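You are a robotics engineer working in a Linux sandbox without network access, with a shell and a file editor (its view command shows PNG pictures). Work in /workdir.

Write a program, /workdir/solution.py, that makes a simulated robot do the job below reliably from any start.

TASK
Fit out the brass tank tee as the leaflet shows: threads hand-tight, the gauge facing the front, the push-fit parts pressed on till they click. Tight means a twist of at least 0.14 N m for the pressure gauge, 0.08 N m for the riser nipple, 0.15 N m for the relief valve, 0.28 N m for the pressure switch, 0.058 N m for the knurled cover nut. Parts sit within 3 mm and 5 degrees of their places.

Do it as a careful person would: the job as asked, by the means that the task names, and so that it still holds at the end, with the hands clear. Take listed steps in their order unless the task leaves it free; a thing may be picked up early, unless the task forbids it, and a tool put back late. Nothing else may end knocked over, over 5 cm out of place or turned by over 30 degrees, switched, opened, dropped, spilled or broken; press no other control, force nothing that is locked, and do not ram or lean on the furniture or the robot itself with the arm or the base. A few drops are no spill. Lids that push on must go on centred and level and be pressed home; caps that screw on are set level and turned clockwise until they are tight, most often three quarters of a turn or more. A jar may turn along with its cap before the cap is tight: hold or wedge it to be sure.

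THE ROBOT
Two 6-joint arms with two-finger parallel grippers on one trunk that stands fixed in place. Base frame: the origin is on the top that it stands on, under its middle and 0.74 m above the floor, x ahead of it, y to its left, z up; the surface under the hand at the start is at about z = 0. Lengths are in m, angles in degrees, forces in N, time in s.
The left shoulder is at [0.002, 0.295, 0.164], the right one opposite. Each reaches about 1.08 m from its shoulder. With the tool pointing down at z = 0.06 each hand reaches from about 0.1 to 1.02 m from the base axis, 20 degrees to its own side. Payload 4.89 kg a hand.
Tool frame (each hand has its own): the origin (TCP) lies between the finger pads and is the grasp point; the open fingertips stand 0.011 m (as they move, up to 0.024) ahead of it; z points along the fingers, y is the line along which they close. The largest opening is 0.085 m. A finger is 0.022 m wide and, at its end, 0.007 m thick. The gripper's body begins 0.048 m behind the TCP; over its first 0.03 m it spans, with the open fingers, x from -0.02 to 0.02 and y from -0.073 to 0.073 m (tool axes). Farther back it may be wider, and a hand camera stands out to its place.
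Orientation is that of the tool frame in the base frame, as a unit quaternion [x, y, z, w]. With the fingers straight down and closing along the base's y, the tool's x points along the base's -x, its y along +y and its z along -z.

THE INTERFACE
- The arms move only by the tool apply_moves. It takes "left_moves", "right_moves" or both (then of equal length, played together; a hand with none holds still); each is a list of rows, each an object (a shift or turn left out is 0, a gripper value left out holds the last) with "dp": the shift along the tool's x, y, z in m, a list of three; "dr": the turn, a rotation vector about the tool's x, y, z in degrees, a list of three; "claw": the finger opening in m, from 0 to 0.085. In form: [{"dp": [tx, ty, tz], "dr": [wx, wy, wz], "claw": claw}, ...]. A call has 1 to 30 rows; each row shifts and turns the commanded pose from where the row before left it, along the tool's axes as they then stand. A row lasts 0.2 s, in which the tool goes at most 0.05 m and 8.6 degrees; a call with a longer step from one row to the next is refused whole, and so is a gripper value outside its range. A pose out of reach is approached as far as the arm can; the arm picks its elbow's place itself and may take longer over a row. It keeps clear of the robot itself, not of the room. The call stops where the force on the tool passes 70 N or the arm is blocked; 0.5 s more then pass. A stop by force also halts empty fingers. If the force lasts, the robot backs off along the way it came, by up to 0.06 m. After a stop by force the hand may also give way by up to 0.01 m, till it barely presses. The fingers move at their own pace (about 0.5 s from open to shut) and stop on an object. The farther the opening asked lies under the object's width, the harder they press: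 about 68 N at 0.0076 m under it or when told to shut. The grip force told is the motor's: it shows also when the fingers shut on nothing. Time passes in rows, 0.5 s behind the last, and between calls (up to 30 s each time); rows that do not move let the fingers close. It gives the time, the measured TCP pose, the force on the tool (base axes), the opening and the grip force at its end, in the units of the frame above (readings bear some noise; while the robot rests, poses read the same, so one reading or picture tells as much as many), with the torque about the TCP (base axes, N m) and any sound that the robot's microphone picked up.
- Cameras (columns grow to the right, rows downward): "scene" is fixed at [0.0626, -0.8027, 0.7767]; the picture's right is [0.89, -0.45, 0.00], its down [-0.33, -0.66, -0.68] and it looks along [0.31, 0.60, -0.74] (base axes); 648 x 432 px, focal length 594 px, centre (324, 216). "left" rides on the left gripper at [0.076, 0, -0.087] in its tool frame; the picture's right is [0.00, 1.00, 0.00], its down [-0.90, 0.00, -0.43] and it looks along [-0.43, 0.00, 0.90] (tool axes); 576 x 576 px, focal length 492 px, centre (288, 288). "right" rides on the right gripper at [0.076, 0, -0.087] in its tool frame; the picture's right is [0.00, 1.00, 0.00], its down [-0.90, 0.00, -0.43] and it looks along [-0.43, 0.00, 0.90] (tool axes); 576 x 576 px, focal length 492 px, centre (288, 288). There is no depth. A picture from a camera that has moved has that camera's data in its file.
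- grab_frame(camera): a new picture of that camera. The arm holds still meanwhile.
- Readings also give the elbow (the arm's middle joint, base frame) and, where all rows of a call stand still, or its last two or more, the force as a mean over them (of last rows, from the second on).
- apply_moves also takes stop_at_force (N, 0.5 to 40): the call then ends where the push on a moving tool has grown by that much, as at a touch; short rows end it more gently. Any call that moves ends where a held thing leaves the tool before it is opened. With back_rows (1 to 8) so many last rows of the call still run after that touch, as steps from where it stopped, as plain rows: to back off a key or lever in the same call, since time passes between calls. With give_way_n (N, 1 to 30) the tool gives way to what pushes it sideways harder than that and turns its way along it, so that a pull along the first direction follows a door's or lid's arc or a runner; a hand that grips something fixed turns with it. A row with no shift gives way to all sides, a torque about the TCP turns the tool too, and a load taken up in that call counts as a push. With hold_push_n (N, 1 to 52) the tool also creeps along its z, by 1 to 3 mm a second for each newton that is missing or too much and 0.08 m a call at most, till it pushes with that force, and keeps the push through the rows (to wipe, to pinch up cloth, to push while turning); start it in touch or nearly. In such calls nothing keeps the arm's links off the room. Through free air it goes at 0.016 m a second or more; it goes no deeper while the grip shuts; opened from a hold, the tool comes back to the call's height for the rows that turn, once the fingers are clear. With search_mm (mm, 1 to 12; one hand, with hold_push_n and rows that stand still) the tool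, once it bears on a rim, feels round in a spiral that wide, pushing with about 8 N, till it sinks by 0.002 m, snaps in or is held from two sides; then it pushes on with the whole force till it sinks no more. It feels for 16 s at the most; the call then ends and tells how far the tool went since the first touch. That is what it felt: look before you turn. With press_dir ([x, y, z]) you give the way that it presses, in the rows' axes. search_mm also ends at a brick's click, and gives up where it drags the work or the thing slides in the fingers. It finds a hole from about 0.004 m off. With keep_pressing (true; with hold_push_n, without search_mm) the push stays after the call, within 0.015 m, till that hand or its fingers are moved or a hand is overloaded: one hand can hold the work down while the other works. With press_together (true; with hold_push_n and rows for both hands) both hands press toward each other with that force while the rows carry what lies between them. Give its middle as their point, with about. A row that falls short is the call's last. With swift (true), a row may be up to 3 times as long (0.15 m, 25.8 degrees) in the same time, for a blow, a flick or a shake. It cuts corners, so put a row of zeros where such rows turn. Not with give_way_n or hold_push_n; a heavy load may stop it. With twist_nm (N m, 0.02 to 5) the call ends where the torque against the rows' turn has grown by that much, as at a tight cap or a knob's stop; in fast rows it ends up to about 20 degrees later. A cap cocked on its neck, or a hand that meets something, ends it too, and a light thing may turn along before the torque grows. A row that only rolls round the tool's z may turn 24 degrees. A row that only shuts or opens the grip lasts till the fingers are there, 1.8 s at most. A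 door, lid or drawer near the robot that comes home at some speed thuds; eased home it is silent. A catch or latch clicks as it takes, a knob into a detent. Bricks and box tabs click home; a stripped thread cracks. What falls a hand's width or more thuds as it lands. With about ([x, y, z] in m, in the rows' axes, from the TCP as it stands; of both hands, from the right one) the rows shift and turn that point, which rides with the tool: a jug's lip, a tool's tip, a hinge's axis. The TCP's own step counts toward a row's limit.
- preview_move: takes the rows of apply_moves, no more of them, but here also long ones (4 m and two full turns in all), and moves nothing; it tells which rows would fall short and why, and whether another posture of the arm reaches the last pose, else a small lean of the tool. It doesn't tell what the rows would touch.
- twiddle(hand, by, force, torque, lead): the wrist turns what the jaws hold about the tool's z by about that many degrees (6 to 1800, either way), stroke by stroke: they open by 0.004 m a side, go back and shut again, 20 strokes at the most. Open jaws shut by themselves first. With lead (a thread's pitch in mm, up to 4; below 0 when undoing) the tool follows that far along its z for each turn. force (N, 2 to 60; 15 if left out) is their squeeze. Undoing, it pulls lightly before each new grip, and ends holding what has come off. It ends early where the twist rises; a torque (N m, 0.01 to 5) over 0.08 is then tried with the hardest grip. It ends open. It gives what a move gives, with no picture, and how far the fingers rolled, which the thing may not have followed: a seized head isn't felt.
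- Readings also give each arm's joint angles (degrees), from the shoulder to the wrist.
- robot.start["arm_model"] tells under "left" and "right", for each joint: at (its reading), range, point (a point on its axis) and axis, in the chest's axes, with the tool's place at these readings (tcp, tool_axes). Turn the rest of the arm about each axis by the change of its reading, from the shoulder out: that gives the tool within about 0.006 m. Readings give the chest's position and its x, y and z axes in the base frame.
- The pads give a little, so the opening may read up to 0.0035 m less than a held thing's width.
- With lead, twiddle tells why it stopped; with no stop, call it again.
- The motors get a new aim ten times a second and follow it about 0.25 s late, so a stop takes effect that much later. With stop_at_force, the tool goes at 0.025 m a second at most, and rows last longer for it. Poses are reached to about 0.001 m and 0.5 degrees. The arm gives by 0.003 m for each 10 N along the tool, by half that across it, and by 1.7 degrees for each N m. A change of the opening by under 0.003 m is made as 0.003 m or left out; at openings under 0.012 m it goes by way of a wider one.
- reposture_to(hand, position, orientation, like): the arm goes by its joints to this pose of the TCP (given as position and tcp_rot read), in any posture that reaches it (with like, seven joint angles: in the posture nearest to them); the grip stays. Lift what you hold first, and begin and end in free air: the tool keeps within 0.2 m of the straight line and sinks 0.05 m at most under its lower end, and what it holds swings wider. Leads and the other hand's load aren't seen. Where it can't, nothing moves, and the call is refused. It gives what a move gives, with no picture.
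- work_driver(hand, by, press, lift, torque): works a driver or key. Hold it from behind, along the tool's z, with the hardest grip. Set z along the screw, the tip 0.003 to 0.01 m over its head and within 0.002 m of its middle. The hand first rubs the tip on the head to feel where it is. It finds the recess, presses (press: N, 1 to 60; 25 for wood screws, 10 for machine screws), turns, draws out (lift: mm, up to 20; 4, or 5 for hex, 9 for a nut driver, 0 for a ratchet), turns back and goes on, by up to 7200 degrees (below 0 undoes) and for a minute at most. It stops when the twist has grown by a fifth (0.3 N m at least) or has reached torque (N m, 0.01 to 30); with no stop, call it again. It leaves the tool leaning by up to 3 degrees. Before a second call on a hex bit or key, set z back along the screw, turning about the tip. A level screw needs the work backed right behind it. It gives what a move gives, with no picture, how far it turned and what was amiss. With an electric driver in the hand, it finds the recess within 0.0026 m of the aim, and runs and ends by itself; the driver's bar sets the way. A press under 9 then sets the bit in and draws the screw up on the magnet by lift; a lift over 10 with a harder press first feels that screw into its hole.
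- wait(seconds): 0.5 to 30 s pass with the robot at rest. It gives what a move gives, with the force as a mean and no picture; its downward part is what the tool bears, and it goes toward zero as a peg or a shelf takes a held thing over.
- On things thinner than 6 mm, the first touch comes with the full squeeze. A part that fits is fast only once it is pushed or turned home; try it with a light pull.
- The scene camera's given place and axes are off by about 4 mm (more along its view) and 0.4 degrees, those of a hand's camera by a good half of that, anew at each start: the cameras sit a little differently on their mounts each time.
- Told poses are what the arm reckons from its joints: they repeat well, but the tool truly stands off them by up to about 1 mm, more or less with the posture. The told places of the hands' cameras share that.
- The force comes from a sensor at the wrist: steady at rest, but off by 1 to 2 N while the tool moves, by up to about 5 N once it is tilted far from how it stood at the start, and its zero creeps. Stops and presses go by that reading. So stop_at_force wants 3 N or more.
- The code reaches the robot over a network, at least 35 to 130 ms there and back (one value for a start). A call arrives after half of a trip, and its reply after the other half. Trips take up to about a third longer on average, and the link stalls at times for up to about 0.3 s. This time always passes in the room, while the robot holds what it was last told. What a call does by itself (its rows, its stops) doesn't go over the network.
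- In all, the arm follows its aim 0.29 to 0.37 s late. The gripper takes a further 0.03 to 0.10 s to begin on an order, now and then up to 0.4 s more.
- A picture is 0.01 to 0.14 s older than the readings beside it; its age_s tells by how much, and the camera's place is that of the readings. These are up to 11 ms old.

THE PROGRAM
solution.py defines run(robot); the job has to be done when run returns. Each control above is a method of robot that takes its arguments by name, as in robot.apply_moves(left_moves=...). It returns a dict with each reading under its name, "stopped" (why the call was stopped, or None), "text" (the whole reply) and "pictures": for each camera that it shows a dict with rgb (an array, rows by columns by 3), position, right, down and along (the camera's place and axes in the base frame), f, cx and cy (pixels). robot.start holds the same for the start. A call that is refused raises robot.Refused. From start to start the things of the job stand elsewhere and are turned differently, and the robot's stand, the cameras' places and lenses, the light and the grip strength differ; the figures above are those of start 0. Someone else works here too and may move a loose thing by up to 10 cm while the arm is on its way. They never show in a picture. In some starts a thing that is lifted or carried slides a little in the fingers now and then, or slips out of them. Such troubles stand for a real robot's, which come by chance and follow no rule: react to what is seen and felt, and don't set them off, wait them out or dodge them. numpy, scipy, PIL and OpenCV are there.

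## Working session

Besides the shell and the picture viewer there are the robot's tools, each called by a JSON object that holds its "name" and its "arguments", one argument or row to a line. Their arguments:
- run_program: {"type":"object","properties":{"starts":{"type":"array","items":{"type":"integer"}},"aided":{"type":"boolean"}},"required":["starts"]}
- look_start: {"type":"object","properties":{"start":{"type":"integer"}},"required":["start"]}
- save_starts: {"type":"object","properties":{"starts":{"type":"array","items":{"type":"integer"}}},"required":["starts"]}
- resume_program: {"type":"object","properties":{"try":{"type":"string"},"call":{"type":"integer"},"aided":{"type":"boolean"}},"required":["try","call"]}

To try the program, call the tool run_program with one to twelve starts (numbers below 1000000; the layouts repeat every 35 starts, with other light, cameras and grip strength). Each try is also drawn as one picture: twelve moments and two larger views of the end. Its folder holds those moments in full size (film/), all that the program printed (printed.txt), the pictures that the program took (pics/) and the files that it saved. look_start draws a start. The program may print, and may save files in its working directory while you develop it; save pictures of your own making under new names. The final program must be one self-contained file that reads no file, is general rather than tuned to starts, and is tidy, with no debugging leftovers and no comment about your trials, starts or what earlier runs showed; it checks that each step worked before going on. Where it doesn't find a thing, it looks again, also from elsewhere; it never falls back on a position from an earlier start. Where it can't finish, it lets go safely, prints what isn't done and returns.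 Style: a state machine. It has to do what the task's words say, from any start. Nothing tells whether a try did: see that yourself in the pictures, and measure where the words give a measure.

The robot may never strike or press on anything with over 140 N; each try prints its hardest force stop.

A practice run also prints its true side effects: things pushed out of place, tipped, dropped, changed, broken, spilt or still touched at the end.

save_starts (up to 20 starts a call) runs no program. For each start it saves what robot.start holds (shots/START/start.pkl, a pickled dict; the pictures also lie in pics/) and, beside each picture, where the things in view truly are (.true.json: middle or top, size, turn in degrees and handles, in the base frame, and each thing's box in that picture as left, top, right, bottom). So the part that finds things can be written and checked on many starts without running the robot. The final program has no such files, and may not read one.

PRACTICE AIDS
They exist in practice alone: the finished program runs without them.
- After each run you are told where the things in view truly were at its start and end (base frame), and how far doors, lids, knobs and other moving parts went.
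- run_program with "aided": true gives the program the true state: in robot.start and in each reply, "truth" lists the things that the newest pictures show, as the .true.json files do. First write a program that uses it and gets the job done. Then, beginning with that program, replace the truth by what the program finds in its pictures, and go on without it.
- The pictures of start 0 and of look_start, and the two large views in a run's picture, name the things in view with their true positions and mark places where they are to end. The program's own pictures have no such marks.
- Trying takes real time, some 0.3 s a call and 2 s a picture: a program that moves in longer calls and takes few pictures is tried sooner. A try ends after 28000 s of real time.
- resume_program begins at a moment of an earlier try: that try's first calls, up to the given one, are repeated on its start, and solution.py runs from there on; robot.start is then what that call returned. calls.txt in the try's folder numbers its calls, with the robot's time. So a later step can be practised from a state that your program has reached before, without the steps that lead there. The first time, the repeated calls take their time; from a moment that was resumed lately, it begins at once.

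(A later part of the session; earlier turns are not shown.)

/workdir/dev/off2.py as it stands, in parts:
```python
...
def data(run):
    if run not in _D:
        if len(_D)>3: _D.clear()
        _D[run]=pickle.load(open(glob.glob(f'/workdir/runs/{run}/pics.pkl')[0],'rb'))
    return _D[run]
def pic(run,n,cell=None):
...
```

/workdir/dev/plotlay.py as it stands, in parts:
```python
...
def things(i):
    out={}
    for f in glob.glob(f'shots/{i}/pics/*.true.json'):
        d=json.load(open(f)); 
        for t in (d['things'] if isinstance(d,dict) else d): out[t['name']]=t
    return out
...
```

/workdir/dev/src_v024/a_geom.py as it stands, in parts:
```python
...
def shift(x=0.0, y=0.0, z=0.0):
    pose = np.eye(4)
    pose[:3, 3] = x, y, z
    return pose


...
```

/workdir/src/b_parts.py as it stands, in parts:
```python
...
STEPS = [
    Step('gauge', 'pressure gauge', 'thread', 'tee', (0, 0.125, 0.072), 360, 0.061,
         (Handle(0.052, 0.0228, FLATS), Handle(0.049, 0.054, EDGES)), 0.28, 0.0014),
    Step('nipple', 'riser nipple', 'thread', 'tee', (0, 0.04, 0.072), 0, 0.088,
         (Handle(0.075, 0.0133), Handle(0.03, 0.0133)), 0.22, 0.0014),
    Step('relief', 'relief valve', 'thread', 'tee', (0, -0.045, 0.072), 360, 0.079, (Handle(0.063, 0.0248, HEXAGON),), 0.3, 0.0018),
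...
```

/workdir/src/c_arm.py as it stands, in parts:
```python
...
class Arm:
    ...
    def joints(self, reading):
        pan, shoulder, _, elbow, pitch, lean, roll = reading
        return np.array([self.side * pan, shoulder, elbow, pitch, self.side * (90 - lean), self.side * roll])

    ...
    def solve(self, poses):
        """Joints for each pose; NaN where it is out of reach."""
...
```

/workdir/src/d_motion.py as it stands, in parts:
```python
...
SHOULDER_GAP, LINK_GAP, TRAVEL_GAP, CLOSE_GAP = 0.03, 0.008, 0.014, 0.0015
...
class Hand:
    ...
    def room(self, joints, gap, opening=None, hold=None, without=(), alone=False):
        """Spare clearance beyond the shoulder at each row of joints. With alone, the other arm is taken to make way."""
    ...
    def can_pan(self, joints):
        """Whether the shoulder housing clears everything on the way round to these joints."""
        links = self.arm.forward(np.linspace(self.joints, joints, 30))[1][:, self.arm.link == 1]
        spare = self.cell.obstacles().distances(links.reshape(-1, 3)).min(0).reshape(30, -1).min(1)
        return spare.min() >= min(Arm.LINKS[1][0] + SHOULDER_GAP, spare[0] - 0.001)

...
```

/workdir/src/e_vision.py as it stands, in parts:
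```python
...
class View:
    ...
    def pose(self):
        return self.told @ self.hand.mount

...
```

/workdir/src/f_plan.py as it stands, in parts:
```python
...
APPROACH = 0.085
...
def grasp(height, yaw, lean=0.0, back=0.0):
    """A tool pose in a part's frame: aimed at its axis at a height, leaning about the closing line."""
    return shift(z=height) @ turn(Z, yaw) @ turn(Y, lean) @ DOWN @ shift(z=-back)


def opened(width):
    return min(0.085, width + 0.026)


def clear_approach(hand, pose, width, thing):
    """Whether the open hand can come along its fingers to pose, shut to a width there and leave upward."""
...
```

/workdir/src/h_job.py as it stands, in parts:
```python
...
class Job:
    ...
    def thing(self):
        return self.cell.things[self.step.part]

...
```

```bash
cd /workdir; cat src/h_job.py; cat dev/spy.py dev/short.py
```

```text
# ---------------------------------------------------------------- the job

PATIENCE = 9       # fresh starts with one part after which the job is given up
HOVER = 0.07       # height over its goal to which a part is brought
ROLL_END = 166     # the wrist turns this far either way
PRESS_OPENING = {'valve': 0.019, 'pipe': 0.011, 'cap': 0.0}
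# How far a part may sit off its planned place in the tool frame, when gripped and once it has slid.
GRIPPED = (0.002, 0.0003, 0.0007, 0.1, 0.1, 0.1)
SLID = (0.005, 0.0003, 0.006, 0.5, 8, 0.3)


class Job:
    """The state machine. Each state returns the next; a Setback leads to recover."""

    def __init__(self, robot):
        self.cell, self.steps, self.tries = Cell(robot), list(STEPS), Counter()
        self.album = [Picture(hand, robot.start['pictures'][hand.name]) for hand in self.cell.hands]
        self.plan, self.surveyed = None, False

    @property
    def step(self):
        return self.steps[0]

    @property
    def thing(self):
        return self.cell.things[self.step.part]

    @property
    def hand(self):
        return self.plan.hand

    @property
    def held(self):
        return self.hand.measured @ self.thing.hold

    @property
    def height(self):
        return self.held[2, 3] - self.plan.goal[2, 3]

    @property
    def lag(self):
        """The clockwise turn, from -15 degrees on, that brings the held part round to its heading."""
        return (heading(self.held) - heading(self.plan.goal) + 15) % (self.step.repeat or 360) - 15

    def run(self):
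        state = self.look_around
        while state:
            try:
                state = state()
            except Setback as setback:
                print(f'{self.step.title}: {setback}')
                self.tries[self.step.part] += 1
                state = self.recover if self.tries[self.step.part] < PATIENCE + 3 else self.finish

    # ------------------------------------------------------------ states

    def look_around(self):
        for hand in self.cell.hands:
            hand.grip(0.085)
            hand.unfold()
            hand.park()
        survey(self.cell, self.album)
        self.surveyed = True
        for thing in sorted(self.cell.things.values(), key=lambda thing: -thing.shape.size):
            if thing.pose is None:
                with suppress(Setback):
                    locate(self.cell, thing, usual_rests(thing), album=self.album, distances=[0.52])
        return self.find

    def find(self):
        self.plan = None
        if self.tries[self.step.part] >= PATIENCE:
            return self.finish
        if not self.thing.sure:
            locate(self.cell, self.thing, usual_rests(self.thing))
        return self.choose_grip

    def choose_grip(self):
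        """Take the part so that it can be fitted; failing that, so that it can first be moved to a free spot."""
        seat = self.cell.things[self.step.base].pose @ shift(*self.step.seat)
        self.plan = next(chain(fitting_plans(self.cell, self.step, seat), moving_plans(self.cell, self.step)), None)
        if self.plan is None:
            self.thing.sure = False
            raise Setback('no grip reaches it')
        return self.pick

    def pick(self):
        hand, thing, plan = self.hand, self.thing, self.plan
        planned = thing.pose @ plan.grip
        hand.grip(opened(plan.width))
        hand.travel(planned @ shift(z=-APPROACH), [planned])
        for _ in range(2):
            track(self.cell, thing, hand)
            error = deviation(planned, thing.pose @ plan.grip)
            if np.linalg.norm(error[:3]) > 0.006 or np.linalg.norm(error[3:]) > 10:
                raise Setback('it has moved')
            if hand.line(thing.pose @ plan.grip, 0.005, stop_at_force=8):
                thing.sure = False
                raise Setback('the fingers met something')
        self.take(inverse(plan.grip), plan.width)
        if self.lift(12):
            return self.carry
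        if not plan.final or np.linalg.norm(thing.pose[:3, 3] - plan.goal[:3, 3]) > 0.01:
            raise Setback('it is stuck')
        return self.tighten if self.step.joint == 'thread' else self.release

    def carry(self):
        """Bring the part over its goal, and see how it sits in the fingers."""
        hand, thing, shape = self.hand, self.thing, self.thing.shape
        tool = self.plan.goal @ inverse(thing.hold)
        hand.travel(shift(z=HOVER) @ tool, [tool @ turn(Z, roll) for roll in range(0, 360, 45)])
        picture, others = Picture(hand), self.cell.scenery()
        spin = [0, 0, 0, 0, 0, 8 * (shape.sided and self.plan.final)]
        fits = [refit(shape, shift(z=-sunk) @ self.held, picture, others, np.add(spread, spin), slack, hand.measured)
                for sunk, spread, slack in ((0, GRIPPED, 0.003), (0, SLID, 0.008), (0.007, SLID, 0.008))]
        pose = fits[np.argmax([picture.likeness(shape, pose, others) + 0.08 * (pose is fits[0]) for pose in fits])]
        if self.plan.final and not picture.confirms(shape, pose, others):
            raise Setback('it does not sit right in the fingers')
        thing.hold = inverse(hand.measured) @ pose
        hand.line(shift(z=0.05) @ self.plan.goal @ inverse(thing.hold), 0.01)
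        if not self.plan.final:
            return self.set_down
        return self.start_thread if self.step.joint == 'thread' else self.slide_on

    def set_down(self):
        self.lower()
        if self.height > 0.006:
            self.feel_in(5)
        self.let_go(self.plan.goal)
        self.hand.line(self.hand.pose @ shift(z=-APPROACH), 0.02)
        track(self.cell, self.thing, self.hand)
        self.tries[self.step.part] += 1
        return self.find

    def slide_on(self):
        """Lower the part over what takes it, and feel round for the way on if it bears on the rim."""
        self.hand.clicked = False
        self.lower()
        if self.height > (0.012 if self.step.joint == 'push' else 0.003):
            self.feel_in(15 if self.step.joint == 'push' else 8)
        if self.height > 0.012:
            raise Setback('it does not go on')
        return self.press if self.step.joint == 'push' else self.release

    def start_thread(self):
        """Press the part into the mouth of its thread, give it a first twist and try it with a light pull."""
        hand, step = self.hand, self.step
        hand.line(shift(z=0.028 - self.height) @ hand.pose, 0.01)
        self.feel_in(8)
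        if self.height > 0.02:
            raise Setback('it does not go in')
        self.thing.hold = inverse(hand.measured) @ shift(z=step.turns * step.pitch - self.height) @ self.held
        self.turn_part(40, 4, step.twist)
        if self.lift(7):
            raise Setback('its thread did not catch')
        self.thing.pose = self.held
        return self.tighten

    def tighten(self):
        """Turn stroke by stroke till the twist rises, slowly wherever the thread may end."""
        hand, step = self.hand, self.step
        foot, stop = self.regrip(self.held[:2, 3], 1), None
        for _ in range(36):
            if hand.joints[5] > ROLL_END - 8:
                self.regrip(foot, 1)
            lag = self.lag + (step.repeat or 360) * (self.lag < -10)
            degrees, stride = (360, 5) if step.part == 'nut' else (lag + 13, 1.2) if lag < 27 else (lag - 22, 8)
            stopped = self.turn_part(min(ROLL_END - hand.joints[5], degrees), stride, step.twist)
            foot = foot + 0.00008 * np.clip(hand.reading('ft_force')[:2], -10, 10)
            if stopped and 'torque' not in stopped:
                break
            if stopped and (stride < 2 and abs(self.lag) < 6 or stop is not None and abs(wrap(stop - self.lag)) < 8):
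                return self.unscrew if step.repeat == 360 and abs(self.lag) > 4.5 else self.release
            stop = self.lag if stopped else None
        raise Setback('it did not come tight')

    def unscrew(self):
        """Take out a part that has come tight facing the wrong way, so that it can be started anew."""
        foot = self.held[:2, 3]
        for _ in range(4 * self.step.turns):
            if self.hand.joints[5] < 8 - ROLL_END:
                self.regrip(foot, -1)
            if self.turn_part(-ROLL_END - self.hand.joints[5], 3, 1.5 * self.step.twist) and self.lift(25):
                self.tries[self.step.part] += 1
                return self.carry if self.tries[self.step.part] < PATIENCE else self.recover
        raise Setback('it does not come out again')

    def press(self):
        """Let go and push on the part's top with the fingertips till it clicks."""
        hand, goal, opening = self.hand, self.plan.goal, PRESS_OPENING[self.step.part]
        top = self.thing.shape.corners[:, 2].max()
        tool = shift(*self.held[:2, 3], goal[2, 3]) @ grasp(top + fingertip(opening), heading(hand.pose))
        self.let_go(goal)
        hand.line(shift(z=0.014) @ tool)
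        hand.grip(opening)
        hand.line(shift(z=-0.006) @ tool, 0.002, stop_at_force=4)
        for force in (25, 38, 50, 52):
            if not hand.clicked:
                hand.follow([hand.pose] * 8, hold_push_n=force)
        hand.line(shift(z=0.02) @ tool)
        if not hand.clicked:
            raise Setback('it did not click')
        return self.release

    def release(self):
        self.let_go(self.plan.goal)
        self.hand.line(shift(z=0.06) @ self.hand.pose, 0.02)
        return self.check

    def check(self):
        track(self.cell, self.thing, self.hand)
        if np.linalg.norm(self.thing.pose[:3, 3] - self.plan.goal[:3, 3]) > 0.004:
            raise Setback('it does not sit in its place')
        self.thing.pose = shift(*self.plan.goal[:3, 3]) @ turn(Z, heading(self.thing.pose))
        self.steps.pop(0)
        return self.find if self.steps else self.finish

    def recover(self):
        """Leave a held part where it is fast; else, by turns, try again with it or take it back. Then draw the hand away."""
        tries = self.tries[self.step.part]
        if self.plan and self.hand.load:
            if self.hand.pose[2, 3] < self.plan.goal[2, 3] + self.step.hold + 0.06 and not self.lift(20):
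                self.let_go(self.held)
            else:
                if tries % 2 == 0 or tries >= PATIENCE:
                    self.plan.goal, self.plan.final = self.thing.pose, False
                return self.carry
        if self.plan:
            self.hand.grip(opened(self.plan.width))
            if self.hand.pose[2, 3] < 0.33:
                self.hand.line(self.hand.pose @ shift(z=-APPROACH), 0.02)
        if self.surveyed:
            return self.find
        return self.look_around if tries < 3 else self.finish

    def finish(self):
        for hand in self.cell.hands:
            with suppress(Setback):
                hand.park()
        print('Not done: ' + ', '.join(step.title for step in self.steps) if self.steps else 'All parts are fitted.')

    # ------------------------------------------------------------ what the states do with the hand

    def take(self, hold, width):
        self.hand.grip(0)
        if abs(self.hand.opening - width) > 0.004:
            self.thing.sure = False
            raise Setback('the fingers did not get it')
        self.thing.hold, self.hand.load = hold, self.thing

    def let_go(self, pose):
        self.thing.pose, self.thing.hold, self.hand.load = pose, None, None
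        self.hand.grip(opened(self.plan.width))

    def lift(self, force):
        """Raise the held part, gently at first. Returns False if it holds fast against that force."""
        if self.hand.line(shift(z=0.012) @ self.hand.pose, 0.002, stop_at_force=force):
            return False
        self.hand.line(shift(z=0.06) @ self.hand.pose, 0.02)
        return True

    def lower(self):
        """Feel the held part down onto its goal."""
        tool = self.plan.goal @ inverse(self.thing.hold)
        if not self.hand.line(shift(z=-0.012) @ tool, 0.0025, stop_at_force=4):
            raise Setback('it met nothing where it should')

    def feel_in(self, force):
        self.hand.follow([self.hand.pose] * 3, hold_push_n=force, search_mm=4, press_dir=(-self.hand.pose[2, :3]).tolist())

    def turn_part(self, degrees, stride, twist):
        """Turn the held part clockwise along its thread. Returns why it was stopped, or None."""
        axis, tool = self.hand.pose @ self.thing.hold, inverse(self.thing.hold)
        angles = np.linspace(0, degrees, int(np.ceil(abs(degrees) / stride)) + 1)[1:]
        return self.hand.follow([axis @ shift(z=-self.step.pitch * angle / 360) @ turn(Z, -angle) @ tool for angle in angles], twist_nm=twist)

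    def regrip(self, foot, sense):
        """Open, roll the wrist back against the sense of turning to where the part can be held again, and shut on its axis."""
        hand, step = self.hand, self.step
        part = shift(*foot, self.held[2, 3]) @ turn(Z, heading(self.held))
        yaw = min(step.jaws or range(0, 360, 2), key=lambda yaw: abs(wrap(heading(part) + yaw - heading(hand.pose))))
        back = sense * hand.joints[5] + ROLL_END
        back = sense * (back - back % (360 // len(step.jaws) if step.jaws else 1))
        lift = 0.032 * (step.part == 'switch')
        self.thing.pose, self.thing.hold, hand.load = part, None, None
        hand.grip(0.07 if step.jaws == FLATS else step.width + 0.014)
        hand.line(shift(z=lift) @ part @ grasp(step.hold, yaw))
        hand.follow([shift(z=lift) @ part @ grasp(step.hold, yaw + angle) for angle in np.linspace(0, back, int(abs(back) / 20) + 2)[1:]])
        hand.line(part @ grasp(step.hold, yaw + back))
        self.take(inverse(grasp(step.hold, yaw + back)), step.width)
        return foot


def run(robot):
    Job(robot).run()


# ================================================================ development logging (not part of the final program)
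import pickle, time
np.set_printoptions(precision=4, suppress=True, linewidth=200)
LOG = open('log.txt', 'w'); T0 = time.time(); KNOWN = {}; PICS = []; JOB = []; SAID = set()
TRUE = {'pressure gauge':'gauge','riser nipple':'nipple','relief valve':'relief','pressure switch':'switch','switch cover':'cover','knurled cover nut':'nut',
        'push-fit ball valve':'valve','blue pipe stub':'pipe','push-fit end cap':'cap','leaflet':'leaflet'}
def say(*a):
    LOG.write(' '.join(str(x) for x in a) + '\n'); LOG.flush()
def tr(k):
    t = KNOWN.get(k); return f"true {t['centre']} y{wrap(t['yaw'] + 90):.0f} t{t['tilt']} z{t['foot_top_z'][0]}" if t else ''
def ps(p):
    return None if p is None else f"{(p[:3, 3] * 1000).round(1)} y{heading(p):.1f} up{p[2, :3].round(2)}"
def wrapped(owner, name):
    def deco(f):
        old = owner[name] if isinstance(owner, dict) else getattr(owner, name)
        new = lambda *a, **k: f(old, *a, **k)
        new.__name__ = name
        owner.__setitem__(name, new) if isinstance(owner, dict) else setattr(owner, name, new)
    return deco
G = globals()
@wrapped(Cell, 'call')
def _(old, cell, tool, **k):
    r = old(cell, tool, **k)
    for t in r.get('truth') or []:
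        if t['name'] in TRUE: KNOWN[TRUE[t['name']]] = t
    if tool == 'apply_moves':
        h = 'left' if 'left_moves' in k else 'right'; o = {a: b for a, b in k.items() if not a.endswith('moves')}
        extra = [l for l in r['text'].split('\n') if l.startswith(('heard', 'stops so', 'the left tool', 'the right tool'))]
        extra = [l for l in extra if l not in SAID or l.startswith('heard')]; SAID.update(extra)
        if 'search_mm' in o: o = {'search': o['hold_push_n']}; extra = [l for l in r['text'].split('\n') if 'left_' not in l and 'right_' not in l and not l.startswith(('t:', 'chest', 'stops so', 'stopped'))]
        if r['stopped'] or extra or 'search' in o or 'hold_push_n' in o or 'twist_nm' in o:
            say('    .', h[0], o, f"p{r[h+'_position']} r{r[h+'_joint angles'][6]} F{r[h+'_ft_force']} M{r[h+'_moment'][2]} w{r[h+'_grip_width']}", (r['stopped'] or '').split('hand): ')[-1][:40], extra or '')
    return r
@wrapped(Picture, '__init__')
def _(old, self, hand, data=None):
    cell = hand.cell
    data = data or cell.call('grab_frame', camera=hand.name)['pictures'][hand.name]
    old(self, hand, data); self.n = len(PICS); job = JOB[0] if JOB else None
    PICS.append(dict(hand=hand.name, pic={**data, 'rgb': cv2.imencode('.jpg', data['rgb'][..., ::-1], [cv2.IMWRITE_JPEG_QUALITY, 97, cv2.IMWRITE_JPEG_SAMPLING_FACTOR, cv2.IMWRITE_JPEG_SAMPLING_FACTOR_444])[1]},
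                     reply={k: v for k, v in cell.reply.items() if k not in ('pictures', 'arm_model', 'text')}, mounts=[h.mount for h in cell.hands], known=dict(KNOWN),
                     things={k: (t.pose, t.hold) for k, t in cell.things.items()}, state=job and (job.now, job.steps and job.step.part)))
@wrapped(G, 'sightings')
def _(old, shape, poses, picture, *a):
    t = time.time(); r = old(shape, poses, picture, *a)
    name = next((k for k, s in SHAPES.items() if s is shape), 'rack')
    if r and r[0][0] > 0.15: say('    see', name, picture.n, [f'{l:.2f} {(p[:2, 3] * 1000).round().astype(int)}' for l, p in r[:3] if l > 0.15], f'{time.time() - t:.1f}s')
    return r
@wrapped(G, 'refit')
def _(old, shape, pose, picture, others, spread, slack, axes=np.eye(4)):
    p = old(shape, pose, picture, others, spread, slack, axes)
    if JOB[0].now not in ('look_around', 'find'):
        d = deviation(shift(*pose[:3, 3] - axes[:3, 3]) @ axes, p @ inverse(pose) @ shift(*pose[:3, 3] - axes[:3, 3]) @ axes)
        say('    fit', picture.n, f'L{picture.likeness(shape, p, others):.2f} s{picture.support(shape, p, others):.2f}', (d[:3] * 1000).round(1), d[3:].round(1), ps(p), tr(JOB[0].step.part))
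    return p
@wrapped(G, 'locate')
def _(old, cell, thing, *a, **k):
    r = old(cell, thing, *a, **k); say('  located', thing.name, r.n, ps(thing.pose), tr(thing.name)); return r
@wrapped(G, 'calibrate')
def _(old, hand):
    r = old(hand); d = deviation(np.eye(4), hand.mount); say('  calibrated', hand.name, (d[:3] * 1000).round(1), d[3:].round(2), ps(r)); return r
for name in [n for n, f in vars(Job).items() if callable(f) and f.__code__.co_argcount == 1 and n not in ('run', 'lower')]:
    @wrapped(Job, name)
    def _(old, job, name=name):
        if name == 'pick': say('  plan', job.plan.final, 'grip', ps(job.plan.grip), 'goal', ps(job.plan.goal))
        job.now = name; say(name, job.steps and job.step.part, job.plan and job.hand.name, f"t={job.cell.reply['t']:.0f} real={time.time() - T0:.0f}")
        try: return old(job)
        except Setback as e: say('SETBACK', name, e, job.steps and tr(job.step.part)); raise
def run(robot):
    job = Job(robot); job.now = 'start'; JOB.append(job)
    try: job.run()
    finally:
        say('END', {k: tr(k) for k in KNOWN})
        pickle.dump(dict(start={k: v for k, v in robot.start.items()}, pics=PICS), open('pics.pkl', 'wb'))
PATIENCE = 5; LIMIT = 4200
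@wrapped(Cell, 'call')
def _(old, cell, tool, **k):
    if time.time() - T0 > LIMIT: say('TIME IS UP'); raise TimeoutError
    return old(cell, tool, **k)
```

```bash
cd /workdir; cat src/e_vision.py
```

```text
# ---------------------------------------------------------------- seeing

# Spans of lightness, blueness and redness, as logarithms relative to the bench's wood.
TINTS = {
    'brass': ((-2.2, 0.3), (-2.0, -0.3), (-0.2, 0.55)),
    'grey': ((-1.4, 0.6), (0.14, 0.6), (-0.3, 0.0)),
    'dark': ((-4.0, -0.7), (0.05, 0.7), (-0.35, 0.08)),
    'blue': ((-3.0, 0.1), (0.52, 2.0), (-1.0, 0.05)),
    'red': ((-2.2, 0.1), (-0.7, 0.3), (0.55, 1.5)),
}
# How far a fit may be expected to move a pose: along x, y, z in m and about them in degrees.
UPRIGHT = (0.01, 0.01, 0.0001, 0.05, 0.05, 15)
TIPPED = (0.01, 0.01, 0.001, 6, 6, 15)
MOUNTING = (0.002, 0.002, 0.004, 0.3, 0.3, 0.3)
HINT, SURE = 0.27, 0.42  # likenesses: worth a closer look, and taken as found


def sample(image, pixels):
    flat = np.asarray(pixels, np.float32).reshape(-1, 2)
    rows = np.resize(flat, (-(-len(flat) // 1024), 1024, 2))
    values = cv2.remap(image, rows, None, cv2.INTER_LINEAR, borderMode=cv2.BORDER_REPLICATE)
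    return values.reshape(-1, *image.shape[2:])[:len(flat)].reshape(pixels.shape[:-1] + image.shape[2:])


class View:
    """What a hand's camera can see while its arm has the given joints."""

    def __init__(self, hand, joints):
        lens = hand.cell.robot.start['pictures'][hand.name]
        self.focal, self.centre = lens['f'], np.array([lens['cx'], lens['cy']]) - 0.5
        self.hand, self.told = hand, hand.arm.forward(joints)[0][0] @ CAMERA_MOUNT
        self.balls, self.radii = hand.balls(joints)

    @property
    def pose(self):
        return self.told @ self.hand.mount

    @property
    def eye(self):
        return self.pose[:3, 3]

    def project(self, points):
        local = (points - self.eye) @ self.pose[:3, :3]
        return local[..., :2] / np.maximum(local[..., 2:], 1e-3) * self.focal + self.centre

    def frames(self, pixels):
        return (np.abs(pixels - self.centre) < self.centre - 4).all(-1)

    def shows(self, points, others, margin=-0.0004):
        """Whether points lie in the picture, hidden neither by the robot nor by other things."""
        balls, radii, rays = self.balls[0] - self.eye, self.radii + 0.0015, points - self.eye
        along = unit(rays) @ balls.T
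        inside = radii ** 2 - (balls ** 2).sum(1) + along ** 2
        enter = along - np.sqrt(np.abs(inside))
        hidden = (inside > 0) & (enter > 0.02) & (enter < np.linalg.norm(rays, axis=1)[:, None])
        return self.frames(self.project(points)) & ~hidden.any(1) & others.in_sight(self.eye, points, -margin)


class Picture(View):
    """A picture from a hand's camera as the robot stands now."""

    def __init__(self, hand, data=None):
        super().__init__(hand, hand.joints)
        data = data or hand.cell.call('grab_frame', camera=hand.name)['pictures'][hand.name]
        self.image = cv2.GaussianBlur(data['rgb'].astype(np.float32), (0, 0), 0.6)
        self.told = shift(*data['position'])
        self.told[:3, :3] = Rotation.from_matrix(np.c_[data['right'], data['down'], data['along']]).as_matrix()
        balls, radii = hand.other.balls(hand.other.joints)
        self.balls, self.radii = np.concatenate([self.balls, balls], axis=1), np.r_[self.radii, radii]

    @cached_property
    def tints(self):
        """For each colour, how well each pixel fits it, from 0 to 1. Glare passes for brass."""
        smooth = cv2.GaussianBlur(self.image, (0, 0), 0.8)
        red, green, blue = np.log(smooth + 8).transpose(2, 0, 1)
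        traits = np.stack([(red + green) / 2, blue - (red + green) / 2, red - green], axis=2)
        wood = traits[(np.abs(traits[..., 1:] - [-0.38, 0.17]) < [0.2, 0.15]).all(2)]
        if len(wood):
            traits -= np.median(wood[wood[:, 0] >= np.median(wood[:, 0])], axis=0)
        traits[..., 1] += np.interp(traits[..., 0], (-2.0, -0.5, 0.0, 0.3), (0.25, 0, 0, -0.35)) * (traits[..., 1] < 0.05)
        maps = {}
        for name, spans in TINTS.items():
            low, high = np.float32(spans).T
            maps[name] = np.clip(0.5 + (np.minimum(traits - low, high - traits) / np.float32([0.4, 0.16, 0.1])).min(2), 0, 1)
        glare = np.clip(np.maximum((smooth[..., 0] - 234) / 18, (traits[..., 0] - 0.18) / 0.12), 0, 0.8)
        maps['brass'] = cv2.morphologyEx(np.maximum(maps['brass'], glare), cv2.MORPH_CLOSE, np.ones((3, 3)))
        return maps

    def spots(self, colour, height, spacing):
        """Grid points at a height on which the picture shows a colour."""
        pixels = 2.0 * np.argwhere(self.tints[colour][::2, ::2] > 0.7)[:, ::-1]
        rays = np.c_[(pixels - self.centre) / self.focal, np.ones(len(pixels))] @ self.pose[:3, :3].T
        rays = rays[unit(rays)[:, 2] < -0.25]
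        points = self.eye + rays * (height - self.eye[2]) / rays[:, 2:]
        return np.unique(np.round(points * [1, 1, 0] / spacing), axis=0) * spacing + height * Z

    def colouring(self, shape, poses, others=None):
        """How well the colours agree with a shape at each pose, up to 1; its colour all around it counts against it."""
        total, weight = np.zeros(len(poses)), np.full(len(poses), 1e-9)
        views = np.einsum('nji,nj->ni', poses[:, :3, :3], self.eye - poses[:, :3, 3]) - shape.middle
        bearing = (views @ BEARINGS.T).argmax(1)
        for colour in shape.looks.keys() & TINTS.keys():
            points, normals, showing = shape.looks[colour]
            # Upright faces mirror the bench, which spoils a grey.
            facing = showing[bearing] * (np.clip(poses[:, 2, :3] @ normals.T, 0.15, 1) if colour == 'grey' else 1)
            placed = points @ poses[:, :3, :3].transpose(0, 2, 1) + poses[:, None, :3, 3]
            pixels = self.project(placed)
            shown = self.frames(pixels) if others is None else self.shows(placed.reshape(-1, 3), others).reshape(facing.shape)
            damping = np.sqrt(facing.sum(1) + 2)
            total += (facing * shown * (2 * sample(self.tints[colour], pixels) - 1)).sum(1) / damping
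            weight += (facing * np.where(shown, 1, 0.5)).sum(1) / damping
        centres = poses[:, :3, :3] @ shape.middle + poses[:, :3, 3]
        ring = self.project(centres[:, None] + 0.7 * shape.size * RING[::4, :2] @ self.pose[:3, :2].T)
        return total / weight - 0.6 * (sample(self.tints[shape.colour], ring) * self.frames(ring)).mean(1)

    def outline(self, shape, pose, others):
        """The points and directions of a shape's edges that the picture shows."""
        distance = np.linalg.norm(apply(pose, shape.middle) - self.eye)
        points, ways = shape.outline(apply(inverse(pose), self.eye), max(3 * distance / self.focal, shape.size / 120))
        points, ways = apply(pose, points), ways @ pose[:3, :3].T
        shown = self.shows(points, others)
        return points[shown], ways[shown]

    def edges(self, points, ways, reach):
        """For each point of an outline: its normal in the picture, the offset to a real edge, and that edge's contrast."""
        pixels = self.project(points)
        along = unit(self.project(points + 1e-4 * ways) - pixels)
        normals = along[:, ::-1] * [1, -1]
        offsets = np.arange(-reach - 1.5, reach + 1.6, 0.5)
        line = pixels[:, None] + normals[:, None] * offsets[:, None]
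        profile = sum(sample(self.image, line + k * along[:, None]) for k in (-1, 0, 1)) / 3
        slope = np.linalg.norm(profile[:, 4:] - profile[:, :-4], axis=2)
        before, here, after, offsets = slope[:, :-2], slope[:, 1:-1], slope[:, 2:], offsets[3:-3]
        contrast = here / (profile[:, 3:-3].mean(2) + 25) * ((here > before) & (here >= after))
        best = np.arange(len(points)), (np.sqrt(contrast) * np.exp(-(offsets / reach) ** 2)).argmax(1)
        finer = 0.25 * (before - after)[best] / np.minimum((before - 2 * here + after)[best], -1e-6)
        return normals, offsets[best[1]] + np.clip(finer, -0.25, 0.25), contrast[best]

    def leverage(self, points, normals, frame):
        """Pixels that outline points move along their normals for a unit of each of a frame's six freedoms."""
        moved = [apply(frame @ nudge(step) @ inverse(frame), points) for step in 1e-4 * np.eye(6)]
        return ((self.project(np.array(moved)) - self.project(points)) * normals).sum(2).T / 1e-4

    def support(self, shape, pose, others):
        """The share of a shape's outline on which the picture has an edge."""
        points, ways = self.outline(shape, pose, others)
        if len(points) < 12:
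            return 0.0
        _, offsets, contrast = self.edges(points, ways, 4)
        return np.mean(np.exp(-(offsets / 1.5) ** 2) * np.clip(contrast / 0.15, 0, 1))

    def likeness(self, shape, pose, others):
        """How surely the picture shows a shape at a pose, by colours and edges, from 0 to 1."""
        return np.sqrt(max(self.colouring(shape, pose[None], others)[0] + 0.25, 0) / 1.25) * self.support(shape, pose, others)

    def confirms(self, shape, pose, others):
        """Whether a shape shows where it is expected, even if in shade or glare."""
        return self.likeness(shape, pose, others) > HINT or self.support(shape, pose, others) > 0.5


def fit(shape, pose, pictures, others, spread, slack, axes=np.eye(4), calibrate=False):
    """Move a shape, by up to about slack, till its outline lies on edges; with calibrate, the camera's mount too."""
    frame = shift(*apply(pose, shape.middle) - axes[:3, 3]) @ axes
    hand, state, fitted = pictures[0].hand, np.zeros(12), pose
    stiffness = np.diag(1 / np.r_[spread, MOUNTING if calibrate else np.full(6, 1e-9)] ** 2)
    state[6:] = calibrate * deviation(np.eye(4), hand.mount)
    widest = slack * pictures[0].focal / np.linalg.norm(frame[:3, 3] - pictures[0].eye)
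    for reach in np.geomspace(max(widest, 4), 2.5, 6):
        rows, offsets, weights = [], [], []
        for picture in pictures:
            points, ways = picture.outline(shape, fitted, others)
            if len(points):
                normals, offset, contrast = picture.edges(points, ways, reach)
                rows.append(np.c_[picture.leverage(points, normals, frame), -picture.leverage(points, normals, picture.pose)])
                offsets.append(offset)
                weights.append(np.clip(contrast / 0.25, 0, 1) * min(1, 60 / len(points)))
        if not rows:
            break
        rows, offsets, weights, step = np.concatenate(rows), np.concatenate(offsets), np.concatenate(weights), np.zeros(12)
        for _ in range(6):
            weighted = rows.T * weights / (1 + ((offsets - rows @ step) / (0.3 * reach)) ** 2) ** 2
            step = np.linalg.solve(weighted @ rows + stiffness, weighted @ offsets - stiffness @ state)
        state += step
        fitted = frame @ nudge(state[:6]) @ inverse(frame) @ pose
        if calibrate:
            hand.mount = nudge(state[6:])
    return fitted @ turn(Z, -deviation(pose, fitted)[5]) if shape.plain else fitted


def refit(shape, pose, picture, others, spread, slack, axes=np.eye(4)):
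    """The better of a narrow and a wide fit."""
    fits = [fit(shape, pose, [picture], others, spread, reach, axes) for reach in (slack / 4, slack)]
    return max(fits, key=lambda fitted: picture.likeness(shape, fitted, others))


def spun(shape, pose, picture, others, spread):
    """A sided shape turned about its axis, and end for end if it lies, to where it fits best."""
    middle = shift(z=shape.middle[2])
    ends = [np.eye(4)] + [middle @ turn(X, 180) @ inverse(middle)] * int(abs(pose[2, 2]) < 0.3)
    poses = np.array([pose @ end @ turn(Z, yaw) for end in ends for yaw in range(0, 360, 6)])
    lowest = (poses[:, 2, :3] @ shape.corners.T).min(1) + poses[:, 2, 3]
    best = (picture.colouring(shape, poses) - (lowest < -0.004)).argmax()
    return max(pose, fit(shape, poses[best], [picture], others, spread, 0.003), key=lambda p: picture.likeness(shape, p, others))


def guesses(shape, rests, yaws, picture, others, allowed):
    """Rough poses at which the colours of a picture agree with a shape in one of its rests."""
    spacing, anchor = min(shape.size / 9, 0.015), shape.looks[shape.colour][0].mean(0)
    poses = []
    for rest in rests:
        spots = picture.spots(shape.colour, apply(rest, anchor)[2], spacing)
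        spots = spots[allowed(spots)]
        spots = spots[picture.shows(spots, others, 0.004)]
        for yaw in (0,) if shape.plain and abs(rest[2, 2]) > 0.99 else yaws:
            turned = turn(Z, yaw) @ rest
            poses.append(np.tile(turned, (len(spots), 1, 1)))
            poses[-1][:, :3, 3] += spots - apply(turned, anchor)
    poses = np.concatenate(poses)
    if not len(poses):
        return []
    scores = np.concatenate([picture.colouring(shape, poses[k:k + 2000]) for k in range(0, len(poses), 2000)])
    centres, rough = poses[:, :3, :3] @ anchor + poses[:, :3, 3], []
    for _ in range(5):
        if scores.max() < -0.15:
            break
        here = np.flatnonzero(np.linalg.norm(centres - centres[scores.argmax()], axis=1) < min(shape.size, 0.1) / 2)
        here = here[np.argsort(-scores[here])]
        firsts = np.sort(np.unique(poses[here, 2, :3].round(2), axis=0, return_index=True)[1])
        rough += list(poses[here[firsts[:2 + len(rests) // 4]]])
        scores[here] = -1
    for index, pose in enumerate(rough):
        for scale in (1, 1, 0.5, 0.3):
            centre, steps = shift(*apply(pose, anchor)), scale * NEIGHBOURS * [spacing / 2, spacing / 2, 0.4 * (yaws[1] - yaws[0])]
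            near = np.array([shift(x, y) @ centre @ turn(Z, yaw) @ inverse(centre) @ pose for x, y, yaw in steps])
            rough[index] = pose = near[picture.colouring(shape, near).argmax()]
    return rough


def sightings(shape, poses, picture, others):
    """Rough poses fitted to the edges of a picture: (likeness, pose), the best first."""
    found = []
    for pose in poses:
        spread = UPRIGHT if abs(pose[2, 2]) > 0.99 else TIPPED
        pose = refit(shape, pose, picture, others, spread, min(shape.size / 6, 0.022))
        pose = spun(shape, pose, picture, others, spread) if shape.sided else pose
        if np.percentile(others.distances(apply(pose, shape.skin(shape.size / 12)[0])).min(0), 10) > -0.003:
            found.append((picture.likeness(shape, pose, others), pose))
    return sorted(found, key=lambda sighting: -sighting[0])
```

```bash
cd /workdir; cat lg.sh; ls runs | tail -8; cat dev/off2.py; ls dev; for r in runs/*027*; do ls $r; done | head -30
```

```text
#!/bin/bash
# lg.sh RUN FROM_PATTERN LINES
sed -n "/$2/,\$p" /workdir/runs/$1/log.txt | grep -v "^    see" | head -${3:-40} | sed -E "s/the force on the tool changed by as much ?/STOPF/; s/the torque grew by the amount asked; the ?/STOPT/; s/\{'stop_at_force': ([0-9]+)\}/f\1/; s/\{'twist_nm': ([0-9.]+)\}/t\1/; s/, /,/g; s/ +/ /g; s/up\[ ?-?0\. -?0\. 1\. ?\]//; s/the (left|right) tool went since the first touch//; s/'//g" | cut -c1-${4:-200}
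025_start36
025_start48
025_start72
026_start3
027_start108
027_start180
027_start48
027_start72
"""Offline access to the pictures of a spied run."""
import os; os.environ['OMP_NUM_THREADS']='1'; os.environ['OPENBLAS_NUM_THREADS']='1'
import sys,pickle,glob,types,time
m=types.ModuleType('sol'); sys.modules['sol']=m
for f in sorted(glob.glob('/workdir/src/[a-h]_*.py')): exec(compile(open(f).read(),f,'exec'),m.__dict__)
globals().update({k:v for k,v in m.__dict__.items() if not k.startswith('__')})
cv2.setNumThreads(1); np.set_printoptions(precision=3,suppress=True,linewidth=180)
from meas import save
_D={}
def data(run):
    if run not in _D:
        if len(_D)>3: _D.clear()
        _D[run]=pickle.load(open(glob.glob(f'/workdir/runs/{run}/pics.pkl')[0],'rb'))
    return _D[run]
def pic(run,n,cell=None):
    d=data(run); p=d['pics'][n]; fresh=cell is None
    cell=cell or Cell(types.SimpleNamespace(start=d['start'])); cell.reply=p['reply']
    if fresh:
        for h,M in zip(cell.hands,p['mounts']): h.mount=M
        for k,(a,b) in p['things'].items(): cell.things[k].pose,cell.things[k].hold=a,b
    hand=next(h for h in cell.hands if h.name==p['hand'])
    P=Picture(hand,{**p['pic'],'rgb':cv2.imdecode(p['pic']['rgb'],1)[...,::-1]}); P.meta=p; P.tool=hand.measured
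    return cell,P
def pose_of(P,name):
    t=P.hand.cell.things[name]; return t.pose if t.hold is None else P.tool@t.hold
def crop(P,shape,poses,size=300,pad=1.4,label='',others=None,full=False):
    O=others or Shape(ROOM[:1]); uv=P.project(apply(poses[0],shape.corners)); c=(uv.min(0)+uv.max(0))/2; h=np.ptp(uv,axis=0).max()/2*pad+6
    if full or h>288: c=np.array([288,288]); h=288
    k=-size/2/h; M=np.array([[k,0,size/2-k*c[0]],[0,k,size/2-k*c[1]]]); im=cv2.warpAffine((255*(P.image/255)**.7).astype(np.uint8),M,(size,size),flags=cv2.INTER_CUBIC)
    for p,col in zip(poses,((0,255,255),(255,0,255))):
        for u in P.project(P.outline(shape,p,O)[0])@M[:,:2].T+M[:,2]:
            if 0<=u.min() and u.max()<size-2: im[int(u[1]):int(u[1])+2,int(u[0]):int(u[0])+2]=col
    cv2.putText(im,label,(2,12),0,.45,(255,255,255)); return im
if __name__=='__main__':
    size,cols=int(sys.argv[1]),int(sys.argv[2]); ims=[]
    for a in sys.argv[3:]:
        if 'start' in a: run=a; continue
        n,*k=a.split(':'); cell,P=pic(run,int(n)); name=k[0].replace('_',' ') if k and k[0] else P.meta['state'][1]; t=cell.things[name]; O=cell.scenery(t); p=pose_of(P,name)
        if p is None: ims.append(crop(P,t.shape,[shift(z=-5)],size,label=a,full=True)); continue
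        if 'r' in k[1:]: p=refit(t.shape,p,P,O,UPRIGHT if p[2,2]>.99 else TIPPED,.006)
        ims.append(crop(P,t.shape,[p],size,label=f"{a} {P.meta['state'] and P.meta['state'][0]} {P.likeness(t.shape,p,O):.2f}",others=O,full='f' in k[1:]))
    save(ims,cols)
aid.py
ba.py
cal0.pkl
capture.py
circ.py
col.py
det.py
dims.py
e1.py
e2.py
e3.py
e4.py
e5.py
e6.py
e7.py
e8.py
ev.py
exp_catch.py
exp_post.py
fake.py
g1.py
inhand.py
lib0.py
m1.py
m2.py
m3.py
meas.py
mont.py
off.py
off2.py
opt.py
opt2.py
ov.py
plotlay.py
rnd.py
round.py
short.py
show.py
spy.py
src_v024
t1.py
t2.py
tab.py
trust.py
calls.txt
film
film.png
log.txt
pics
pics.pkl
printed.txt
solution.py
calls.txt
film
film.png
log.txt
pics
pics.pkl
printed.txt
solution.py
calls.txt
film
film.png
log.txt
pics
pics.pkl
printed.txt
solution.py
calls.txt
film
film.png
log.txt
pics
pics.pkl
```

```bash
cd /workdir; grep -E "^(look_around|find|SETBACK|  located|  calib|  plan|finish)" runs/027_start180/log.txt | cut -c1-220 | head -60
```

```text
look_around gauge None t=0 real=0
  located tee 3 [ 265.4 -200.8   -0. ] y0.1 up[0. 0. 1.] 
  located leaflet 9 [ 491.6 -214.3   -0. ] y-9.3 up[-0. -0.  1.] true [0.499, -0.219, 0.133] y-9 t0 z0.0
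  located left rack 10 [298.9  92.4  -0. ] y0.0 up[0. 0. 1.] 
  located right rack 11 [ 298.4 -489.2   -0. ] y0.0 up[-0.  0.  1.] 
  calibrated left [ 0.4 -0.4 -4.2] [-0.12  0.23 -0.08] [ 265.6 -199.3    0. ] y0.1 up[0. 0. 1.]
  calibrated right [-0.9  1.9  0.6] [ 0.17 -0.14  0.06] [ 266.1 -199.6   -0. ] y-0.1 up[-0.  0.  1.]
  located cover 20 [ 503.7 -586.8   -0. ] y66.1 up[-0. -0.  1.] true [0.504, -0.587, 0.026] y-114 t0 z0.0
  located valve 21 [100.9  33.6  16.7] y-64.9 up[-0.25  0.97 -0.  ] true [0.111, -0.007, 0.019] y-65 t90 z-0.011
  located cap 22 [339.8 173.3   0. ] y-9.6 up[-0.  0.  1.] true [0.34, 0.173, 0.016] y-134 t0 z0.0
find gauge None t=350 real=328
  plan True grip [ 0.  0. 61.] y-90.0 up[ 0.  0. -1.] goal [265.8 -74.4  72. ] y0.0 up[0. 0. 1.]
SETBACK pick the gauge is no longer where it was true [0.216, 0.09, 0.067] y0 t0 z0.029
find gauge left t=362 real=337
  located gauge 54 [215.5  90.7  29. ] y0.0 up[0. 0. 1.] true [0.216, 0.09, 0.067] y0 t0 z0.029
  plan True grip [ 0.  0. 61.] y-90.0 up[ 0.  0. -1.] goal [265.8 -74.4  72. ] y0.0 up[0. 0. 1.]
find nipple left t=501 real=470
  plan True grip [ 0.  0. 88.] y-45.0 up[ 0.  0. -1.] goal [ 265.9 -159.4   72. ] y0.0 up[0. 0. 1.]
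find relief left t=649 real=587
  plan True grip [ 0.  0. 79.] y-60.0 up[ 0.  0. -1.] goal [ 265.9 -244.4   72. ] y0.0 up[0. 0. 1.]
find switch left t=778 real=694
  plan False grip [ 0.   1.6 41.9] y90.0 up[ 0.17  0.   -0.98] goal [565.8 150.6   0.1] y-120.0 up[0. 0. 1.]
SETBACK pick the fingers did not get it true [0.245, -0.49, 0.064] y0 t0 z0.02
find switch left t=801 real=712
  located switch 69 [ 244.6 -489.6   20. ] y-0.5 up[-0.  0.  1.] true [0.245, -0.49, 0.064] y0 t0 z0.02
  plan False grip [ 0.   1.6 41.9] y90.0 up[ 0.17  0.   -0.98] goal [565.8 150.6   0.1] y-120.0 up[0. 0. 1.]
SETBACK pick the fingers did not get it true [0.244, -0.49, 0.064] y1 t0 z0.02
find switch left t=852 real=758
  located switch 72 [ 244.  -489.8   20. ] y-0.5 up[-0.  0.  1.] true [0.244, -0.49, 0.064] y1 t0 z0.02
  plan False grip [ 0.   1.6 41.9] y90.0 up[ 0.17  0.   -0.98] goal [565.8 150.6   0.1] y-120.0 up[0. 0. 1.]
SETBACK pick no free way for the left arm true [0.244, -0.49, 0.064] y1 t0 z0.02
find switch left t=890 real=798
  plan False grip [ 0.   1.6 41.9] y90.0 up[ 0.17  0.   -0.98] goal [565.8 150.6   0.1] y-120.0 up[0. 0. 1.]
SETBACK pick no free way for the left arm true [0.244, -0.49, 0.064] y1 t0 z0.02
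find switch left t=897 real=806
  plan False grip [ 0.   1.6 41.9] y90.0 up[ 0.17  0.   -0.98] goal [565.8 150.6   0.1] y-120.0 up[0. 0. 1.]
SETBACK pick the fingers did not get it true [0.244, -0.49, 0.064] y1 t0 z0.02
find switch left t=922 real=825
finish switch None t=922 real=825
```

```bash
cd /workdir; grep -E "^(find|choose_grip|pick|carry|start_thread|tighten|release|slide_on|press|set_down|check|SETBACK|finish)" runs/027_start72/log.txt | cut -c1-100 | awk '{printf "%s | ", $0} END{print ""}' | sed -E 's/ (left|right|None) t=/ t/g; s/ real=/\//g' | fold -w 4000
```

```text
find gauge t150/160 | choose_grip gauge t150/160 | pick gauge t150/160 | carry gauge t176/183 | start_thread gauge t182/189 | tighten gauge t193/201 | release gauge t294/299 | check gauge t296/301 | find nipple t296/302 | choose_grip nipple t296/302 | pick nipple t296/303 | carry nipple t315/322 | start_thread nipple t323/333 | tighten nipple t347/363 | release nipple t462/467 | check nipple t465/468 | find relief t465/469 | choose_grip relief t465/469 | pick relief t465/469 | carry relief t481/480 | start_thread relief t493/491 | tighten relief t507/505 | release relief t597/571 | check relief t599/572 | find switch t599/573 | choose_grip switch t599/573 | pick switch t599/573 | carry switch t617/587 | start_thread switch t626/597 | tighten switch t651/621 | release switch t783/738 | check switch t786/740 | SETBACK check the switch is no longer where it was true [0.266, -0.06, 0.208] y-6 t0 z0.164 | find switch t789/743 | choose_grip switch t797/758 | pick switch t797/758 | tighten switch t815/772 | release switch t826/780 | check switch t828/782 | find cover t828/783 | choose_grip cover t828/783 | pick cover t828/783 | carry cover t853/800 | SETBACK carry no free way for the left arm true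 [0.042, -0.16, 0.098] y145 t0 z0.072 | carry cover t871/833 | set_down cover t889/858 | find cover t897/866 | choose_grip cover t897/866 | pick cover t897/866 | carry cover t911/878 | slide_on cover t923/893 | release cover t928/898 | check cover t930/899 | find nut t930/900 | choose_grip nut t930/900 | pick nut t930/901 | carry nut t950/915 | set_down nut t958/925 | find nut t966/932 | choose_grip nut t966/932 | pick nut t966/932 | carry nut t982/943 | start_thread nut t994/954 | tighten nut t1006/966 | release nut t1176/1138 | check nut t1179/1140 | find valve t1179/1141 | choose_grip valve t1179/1141 | pick valve t1179/1141 | carry valve t1198/1155 | set_down valve t1211/1170 | find valve t1220/1177 | choose_grip valve t1220/1177 | pick valve t1220/1177 | carry valve t1235/1188 | set_down valve t1246/1199 | find valve t1254/1208 | choose_grip valve t1254/1208 | pick valve t1254/1208 | carry valve t1272/1221 | slide_on valve t1293/1243 | press valve t1298/1247 | release valve t1310/1255 | check valve t1312/1257 | find pipe t1312/1258 | choose_grip pipe t1312/1258 | pick pipe t1312/1258 | carry pipe t1338/1275 | slide_on pipe t1343/1280 | press pipe t1350/1287 | release pipe t1362/1297 | check pipe t1365/1298 | find cap t1365/1299 | choose_grip cap t1365/1299 | pick cap t1365/1299 | carry cap t1386/1314 | slide_on cap t1394/1325 | press cap t1399/1330 | release cap t1409/1339 | check cap t1412/1341 | finish [] t1412/1341 | 
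```

```bash
cd /workdir/dev; cat > t3.py <<'E'
from off2 import *
cell,P=pic('027_start180',70)
step=STEPS[3]; thing=cell.things['switch']; print(thing.pose[:3,3], [h.joints.round() for h in cell.hands])
seat=cell.things['tee'].pose@shift(*step.seat)
for hand in cell.hands:
  for yaw in step.jaws:
    grip=grasp(step.hold,yaw); pose=thing.pose@grip
    poses = np.array([pose, pose @ shift(z=-0.03), shift(z=0.05) @ pose, pose @ shift(z=-APPROACH), shift(z=APPROACH) @ pose])
    j=hand.arm.solve(poses); print(hand.name,yaw,j[0].round(), hand.room(j,CLOSE_GAP,opened(step.width),None,[thing],alone=True), hand.room(j[0],CLOSE_GAP,step.width,None,[thing],alone=True), None if np.isnan(j).any() else hand.can_pan(j[0]))
    g=shift(z=.012)@seat@grip; j=hand.arm.solve(g); print('   seat',j.round(), clear_approach(hand,g,step.width,thing))
print([ (i,p['state']) for i,p in enumerate(data('027_start180')['pics'])][20:56])
E
python3 t3.py; grep -n "see" ../runs/027_start180/log.txt | head -40 | cut -c1-150
```

```text
[ 0.2446 -0.4896  0.02  ] [array([ -69.,   61.,   30.,  100.,   -4., -159.]), array([-20., -20., 105.,  85.,   0.,   0.])]
left 90 [nan nan nan nan nan nan] [-1. -1. -1. -1. -1.] [-1.] None
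   seat [[ -58.   17.   89.  105.    0. -148.]] True
left 270 [nan nan nan nan nan nan] [-1. -1. -1. -1. -1.] [-1.] None
   seat [[-58.  17.  89. 105.   0.  32.]] True
right 90 [nan nan nan nan nan nan] [-1.     -1.     -0.0019 -0.0057 -0.0057] [-1.] None
   seat [[ 28. -25. 127. 102.   0. -62.]] True
right 270 [nan nan nan nan nan nan] [-1.     -1.     -0.0103 -0.0057 -0.0057] [-1.] None
   seat [[ 28. -25. 127. 102.   0. 118.]] True
[(20, ('look_around', 'gauge')), (21, ('look_around', 'gauge')), (22, ('look_around', 'gauge')), (23, ('look_around', 'gauge')), (24, ('look_around', 'gauge')), (25, ('look_around', 'gauge')), (26, ('look_around', 'gauge')), (27, ('look_around', 'gauge')), (28, ('look_around', 'gauge')), (29, ('look_around', 'gauge')), (30, ('look_around', 'gauge')), (31, ('look_around', 'gauge')), (32, ('look_around', 'gauge')), (33, ('look_around', 'gauge')), (34, ('look_around', 'gauge')), (35, ('look_around', 'gauge')), (36, ('look_around', 'gauge')), (37, ('look_around', 'gauge')), (38, ('look_around', 'gauge')), (39, ('look_around', 'gauge')), (40, ('look_around', 'gauge')), (41, ('look_around', 'gauge')), (42, ('look_around', 'gauge')), (43, ('look_around', 'gauge')), (44, ('look_around', 'gauge')), (45, ('look_around', 'gauge')), (46, ('look_around', 'gauge')), (47, ('look_around', 'gauge')), (48, ('look_around', 'gauge')), (49, ('look_around', 'gauge')), (50, ('look_around', 'gauge')), (51, ('look_around', 'gauge')), (52, ('look_around', 'gauge')), (53, ('pick', 'gauge')), (54, ('find', 'gauge')), (55, ('pick', 'gauge'))]
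2:    see tee 2 ['0.30 [ 264 -193]', '0.22 [ 256 -362]'] 0.7s
3:    see tee 3 ['0.48 [ 265 -201]', '0.48 [ 265 -201]', '0.48 [ 265 -201]'] 3.8s
5:    see leaflet 0 ['0.20 [ 528 -230]', '0.17 [ 532 -300]', '0.16 [ 413 -245]'] 0.4s
6:    see leaflet 2 ['0.28 [   0 -292]', '0.17 [ -72 -152]'] 0.3s
7:    see leaflet 6 ['0.24 [ 575 -374]', '0.23 [ 519 -388]', '0.23 [ 523 -266]'] 0.5s
8:    see leaflet 7 ['0.70 [ 502 -217]', '0.40 [ 513 -150]', '0.27 [ 547 -227]'] 0.5s
9:    see leaflet 8 ['0.70 [ 484 -217]', '0.70 [ 484 -217]', '0.67 [ 482 -227]'] 1.6s
10:    see leaflet 9 ['0.52 [ 492 -214]', '0.52 [ 492 -214]', '0.52 [ 492 -214]'] 1.6s
12:    see rack 0 ['0.35 [297  88]'] 0.4s
13:    see rack 10 ['0.43 [299  92]', '0.39 [296  92]', '0.38 [296  92]'] 3.6s
15:    see rack 6 ['0.68 [ 298 -490]'] 0.3s
16:    see rack 11 ['0.61 [ 298 -489]', '0.61 [ 298 -489]', '0.61 [ 298 -489]'] 4.3s
20:    see cover 0 ['0.17 [452 -50]'] 0.5s
21:    see cover 2 ['0.24 [452 -41]', '0.20 [444 -86]'] 0.4s
22:    see cover 6 ['0.85 [ 503 -586]', '0.18 [ 525 -606]'] 0.4s
23:    see cover 20 ['0.66 [ 504 -587]', '0.66 [ 504 -587]', '0.66 [ 504 -587]'] 1.6s
25:    see valve 2 ['0.68 [101  34]', '0.68 [101  34]', '0.67 [100  34]'] 0.7s
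26:    see valve 21 ['0.71 [101  34]', '0.71 [101  34]', '0.71 [101  34]'] 5.6s
28:    see cap 2 ['0.44 [339 174]'] 0.2s
29:    see cap 22 ['0.60 [340 173]', '0.60 [340 173]', '0.60 [340 173]'] 1.6s
31:    see nut 6 ['0.54 [  38 -537]'] 0.1s
32:    see nut 39 ['0.58 [  38 -537]'] 0.1s
33:    see nut 41 ['0.58 [  38 -537]'] 0.1s
34:    see nut 44 ['0.50 [  38 -537]'] 0.1s
35:    see nut 48 ['0.56 [  37 -538]'] 0.1s
44:    see gauge 54 ['0.49 [215  91]', '0.49 [215  91]', '0.49 [216  91]'] 2.4s
150:    see switch 69 ['0.54 [ 245 -490]', '0.54 [ 245 -490]', '0.54 [ 245 -490]'] 2.7s
160:    see switch 72 ['0.54 [ 244 -490]', '0.54 [ 244 -490]', '0.54 [ 244 -490]'] 3.0s
```

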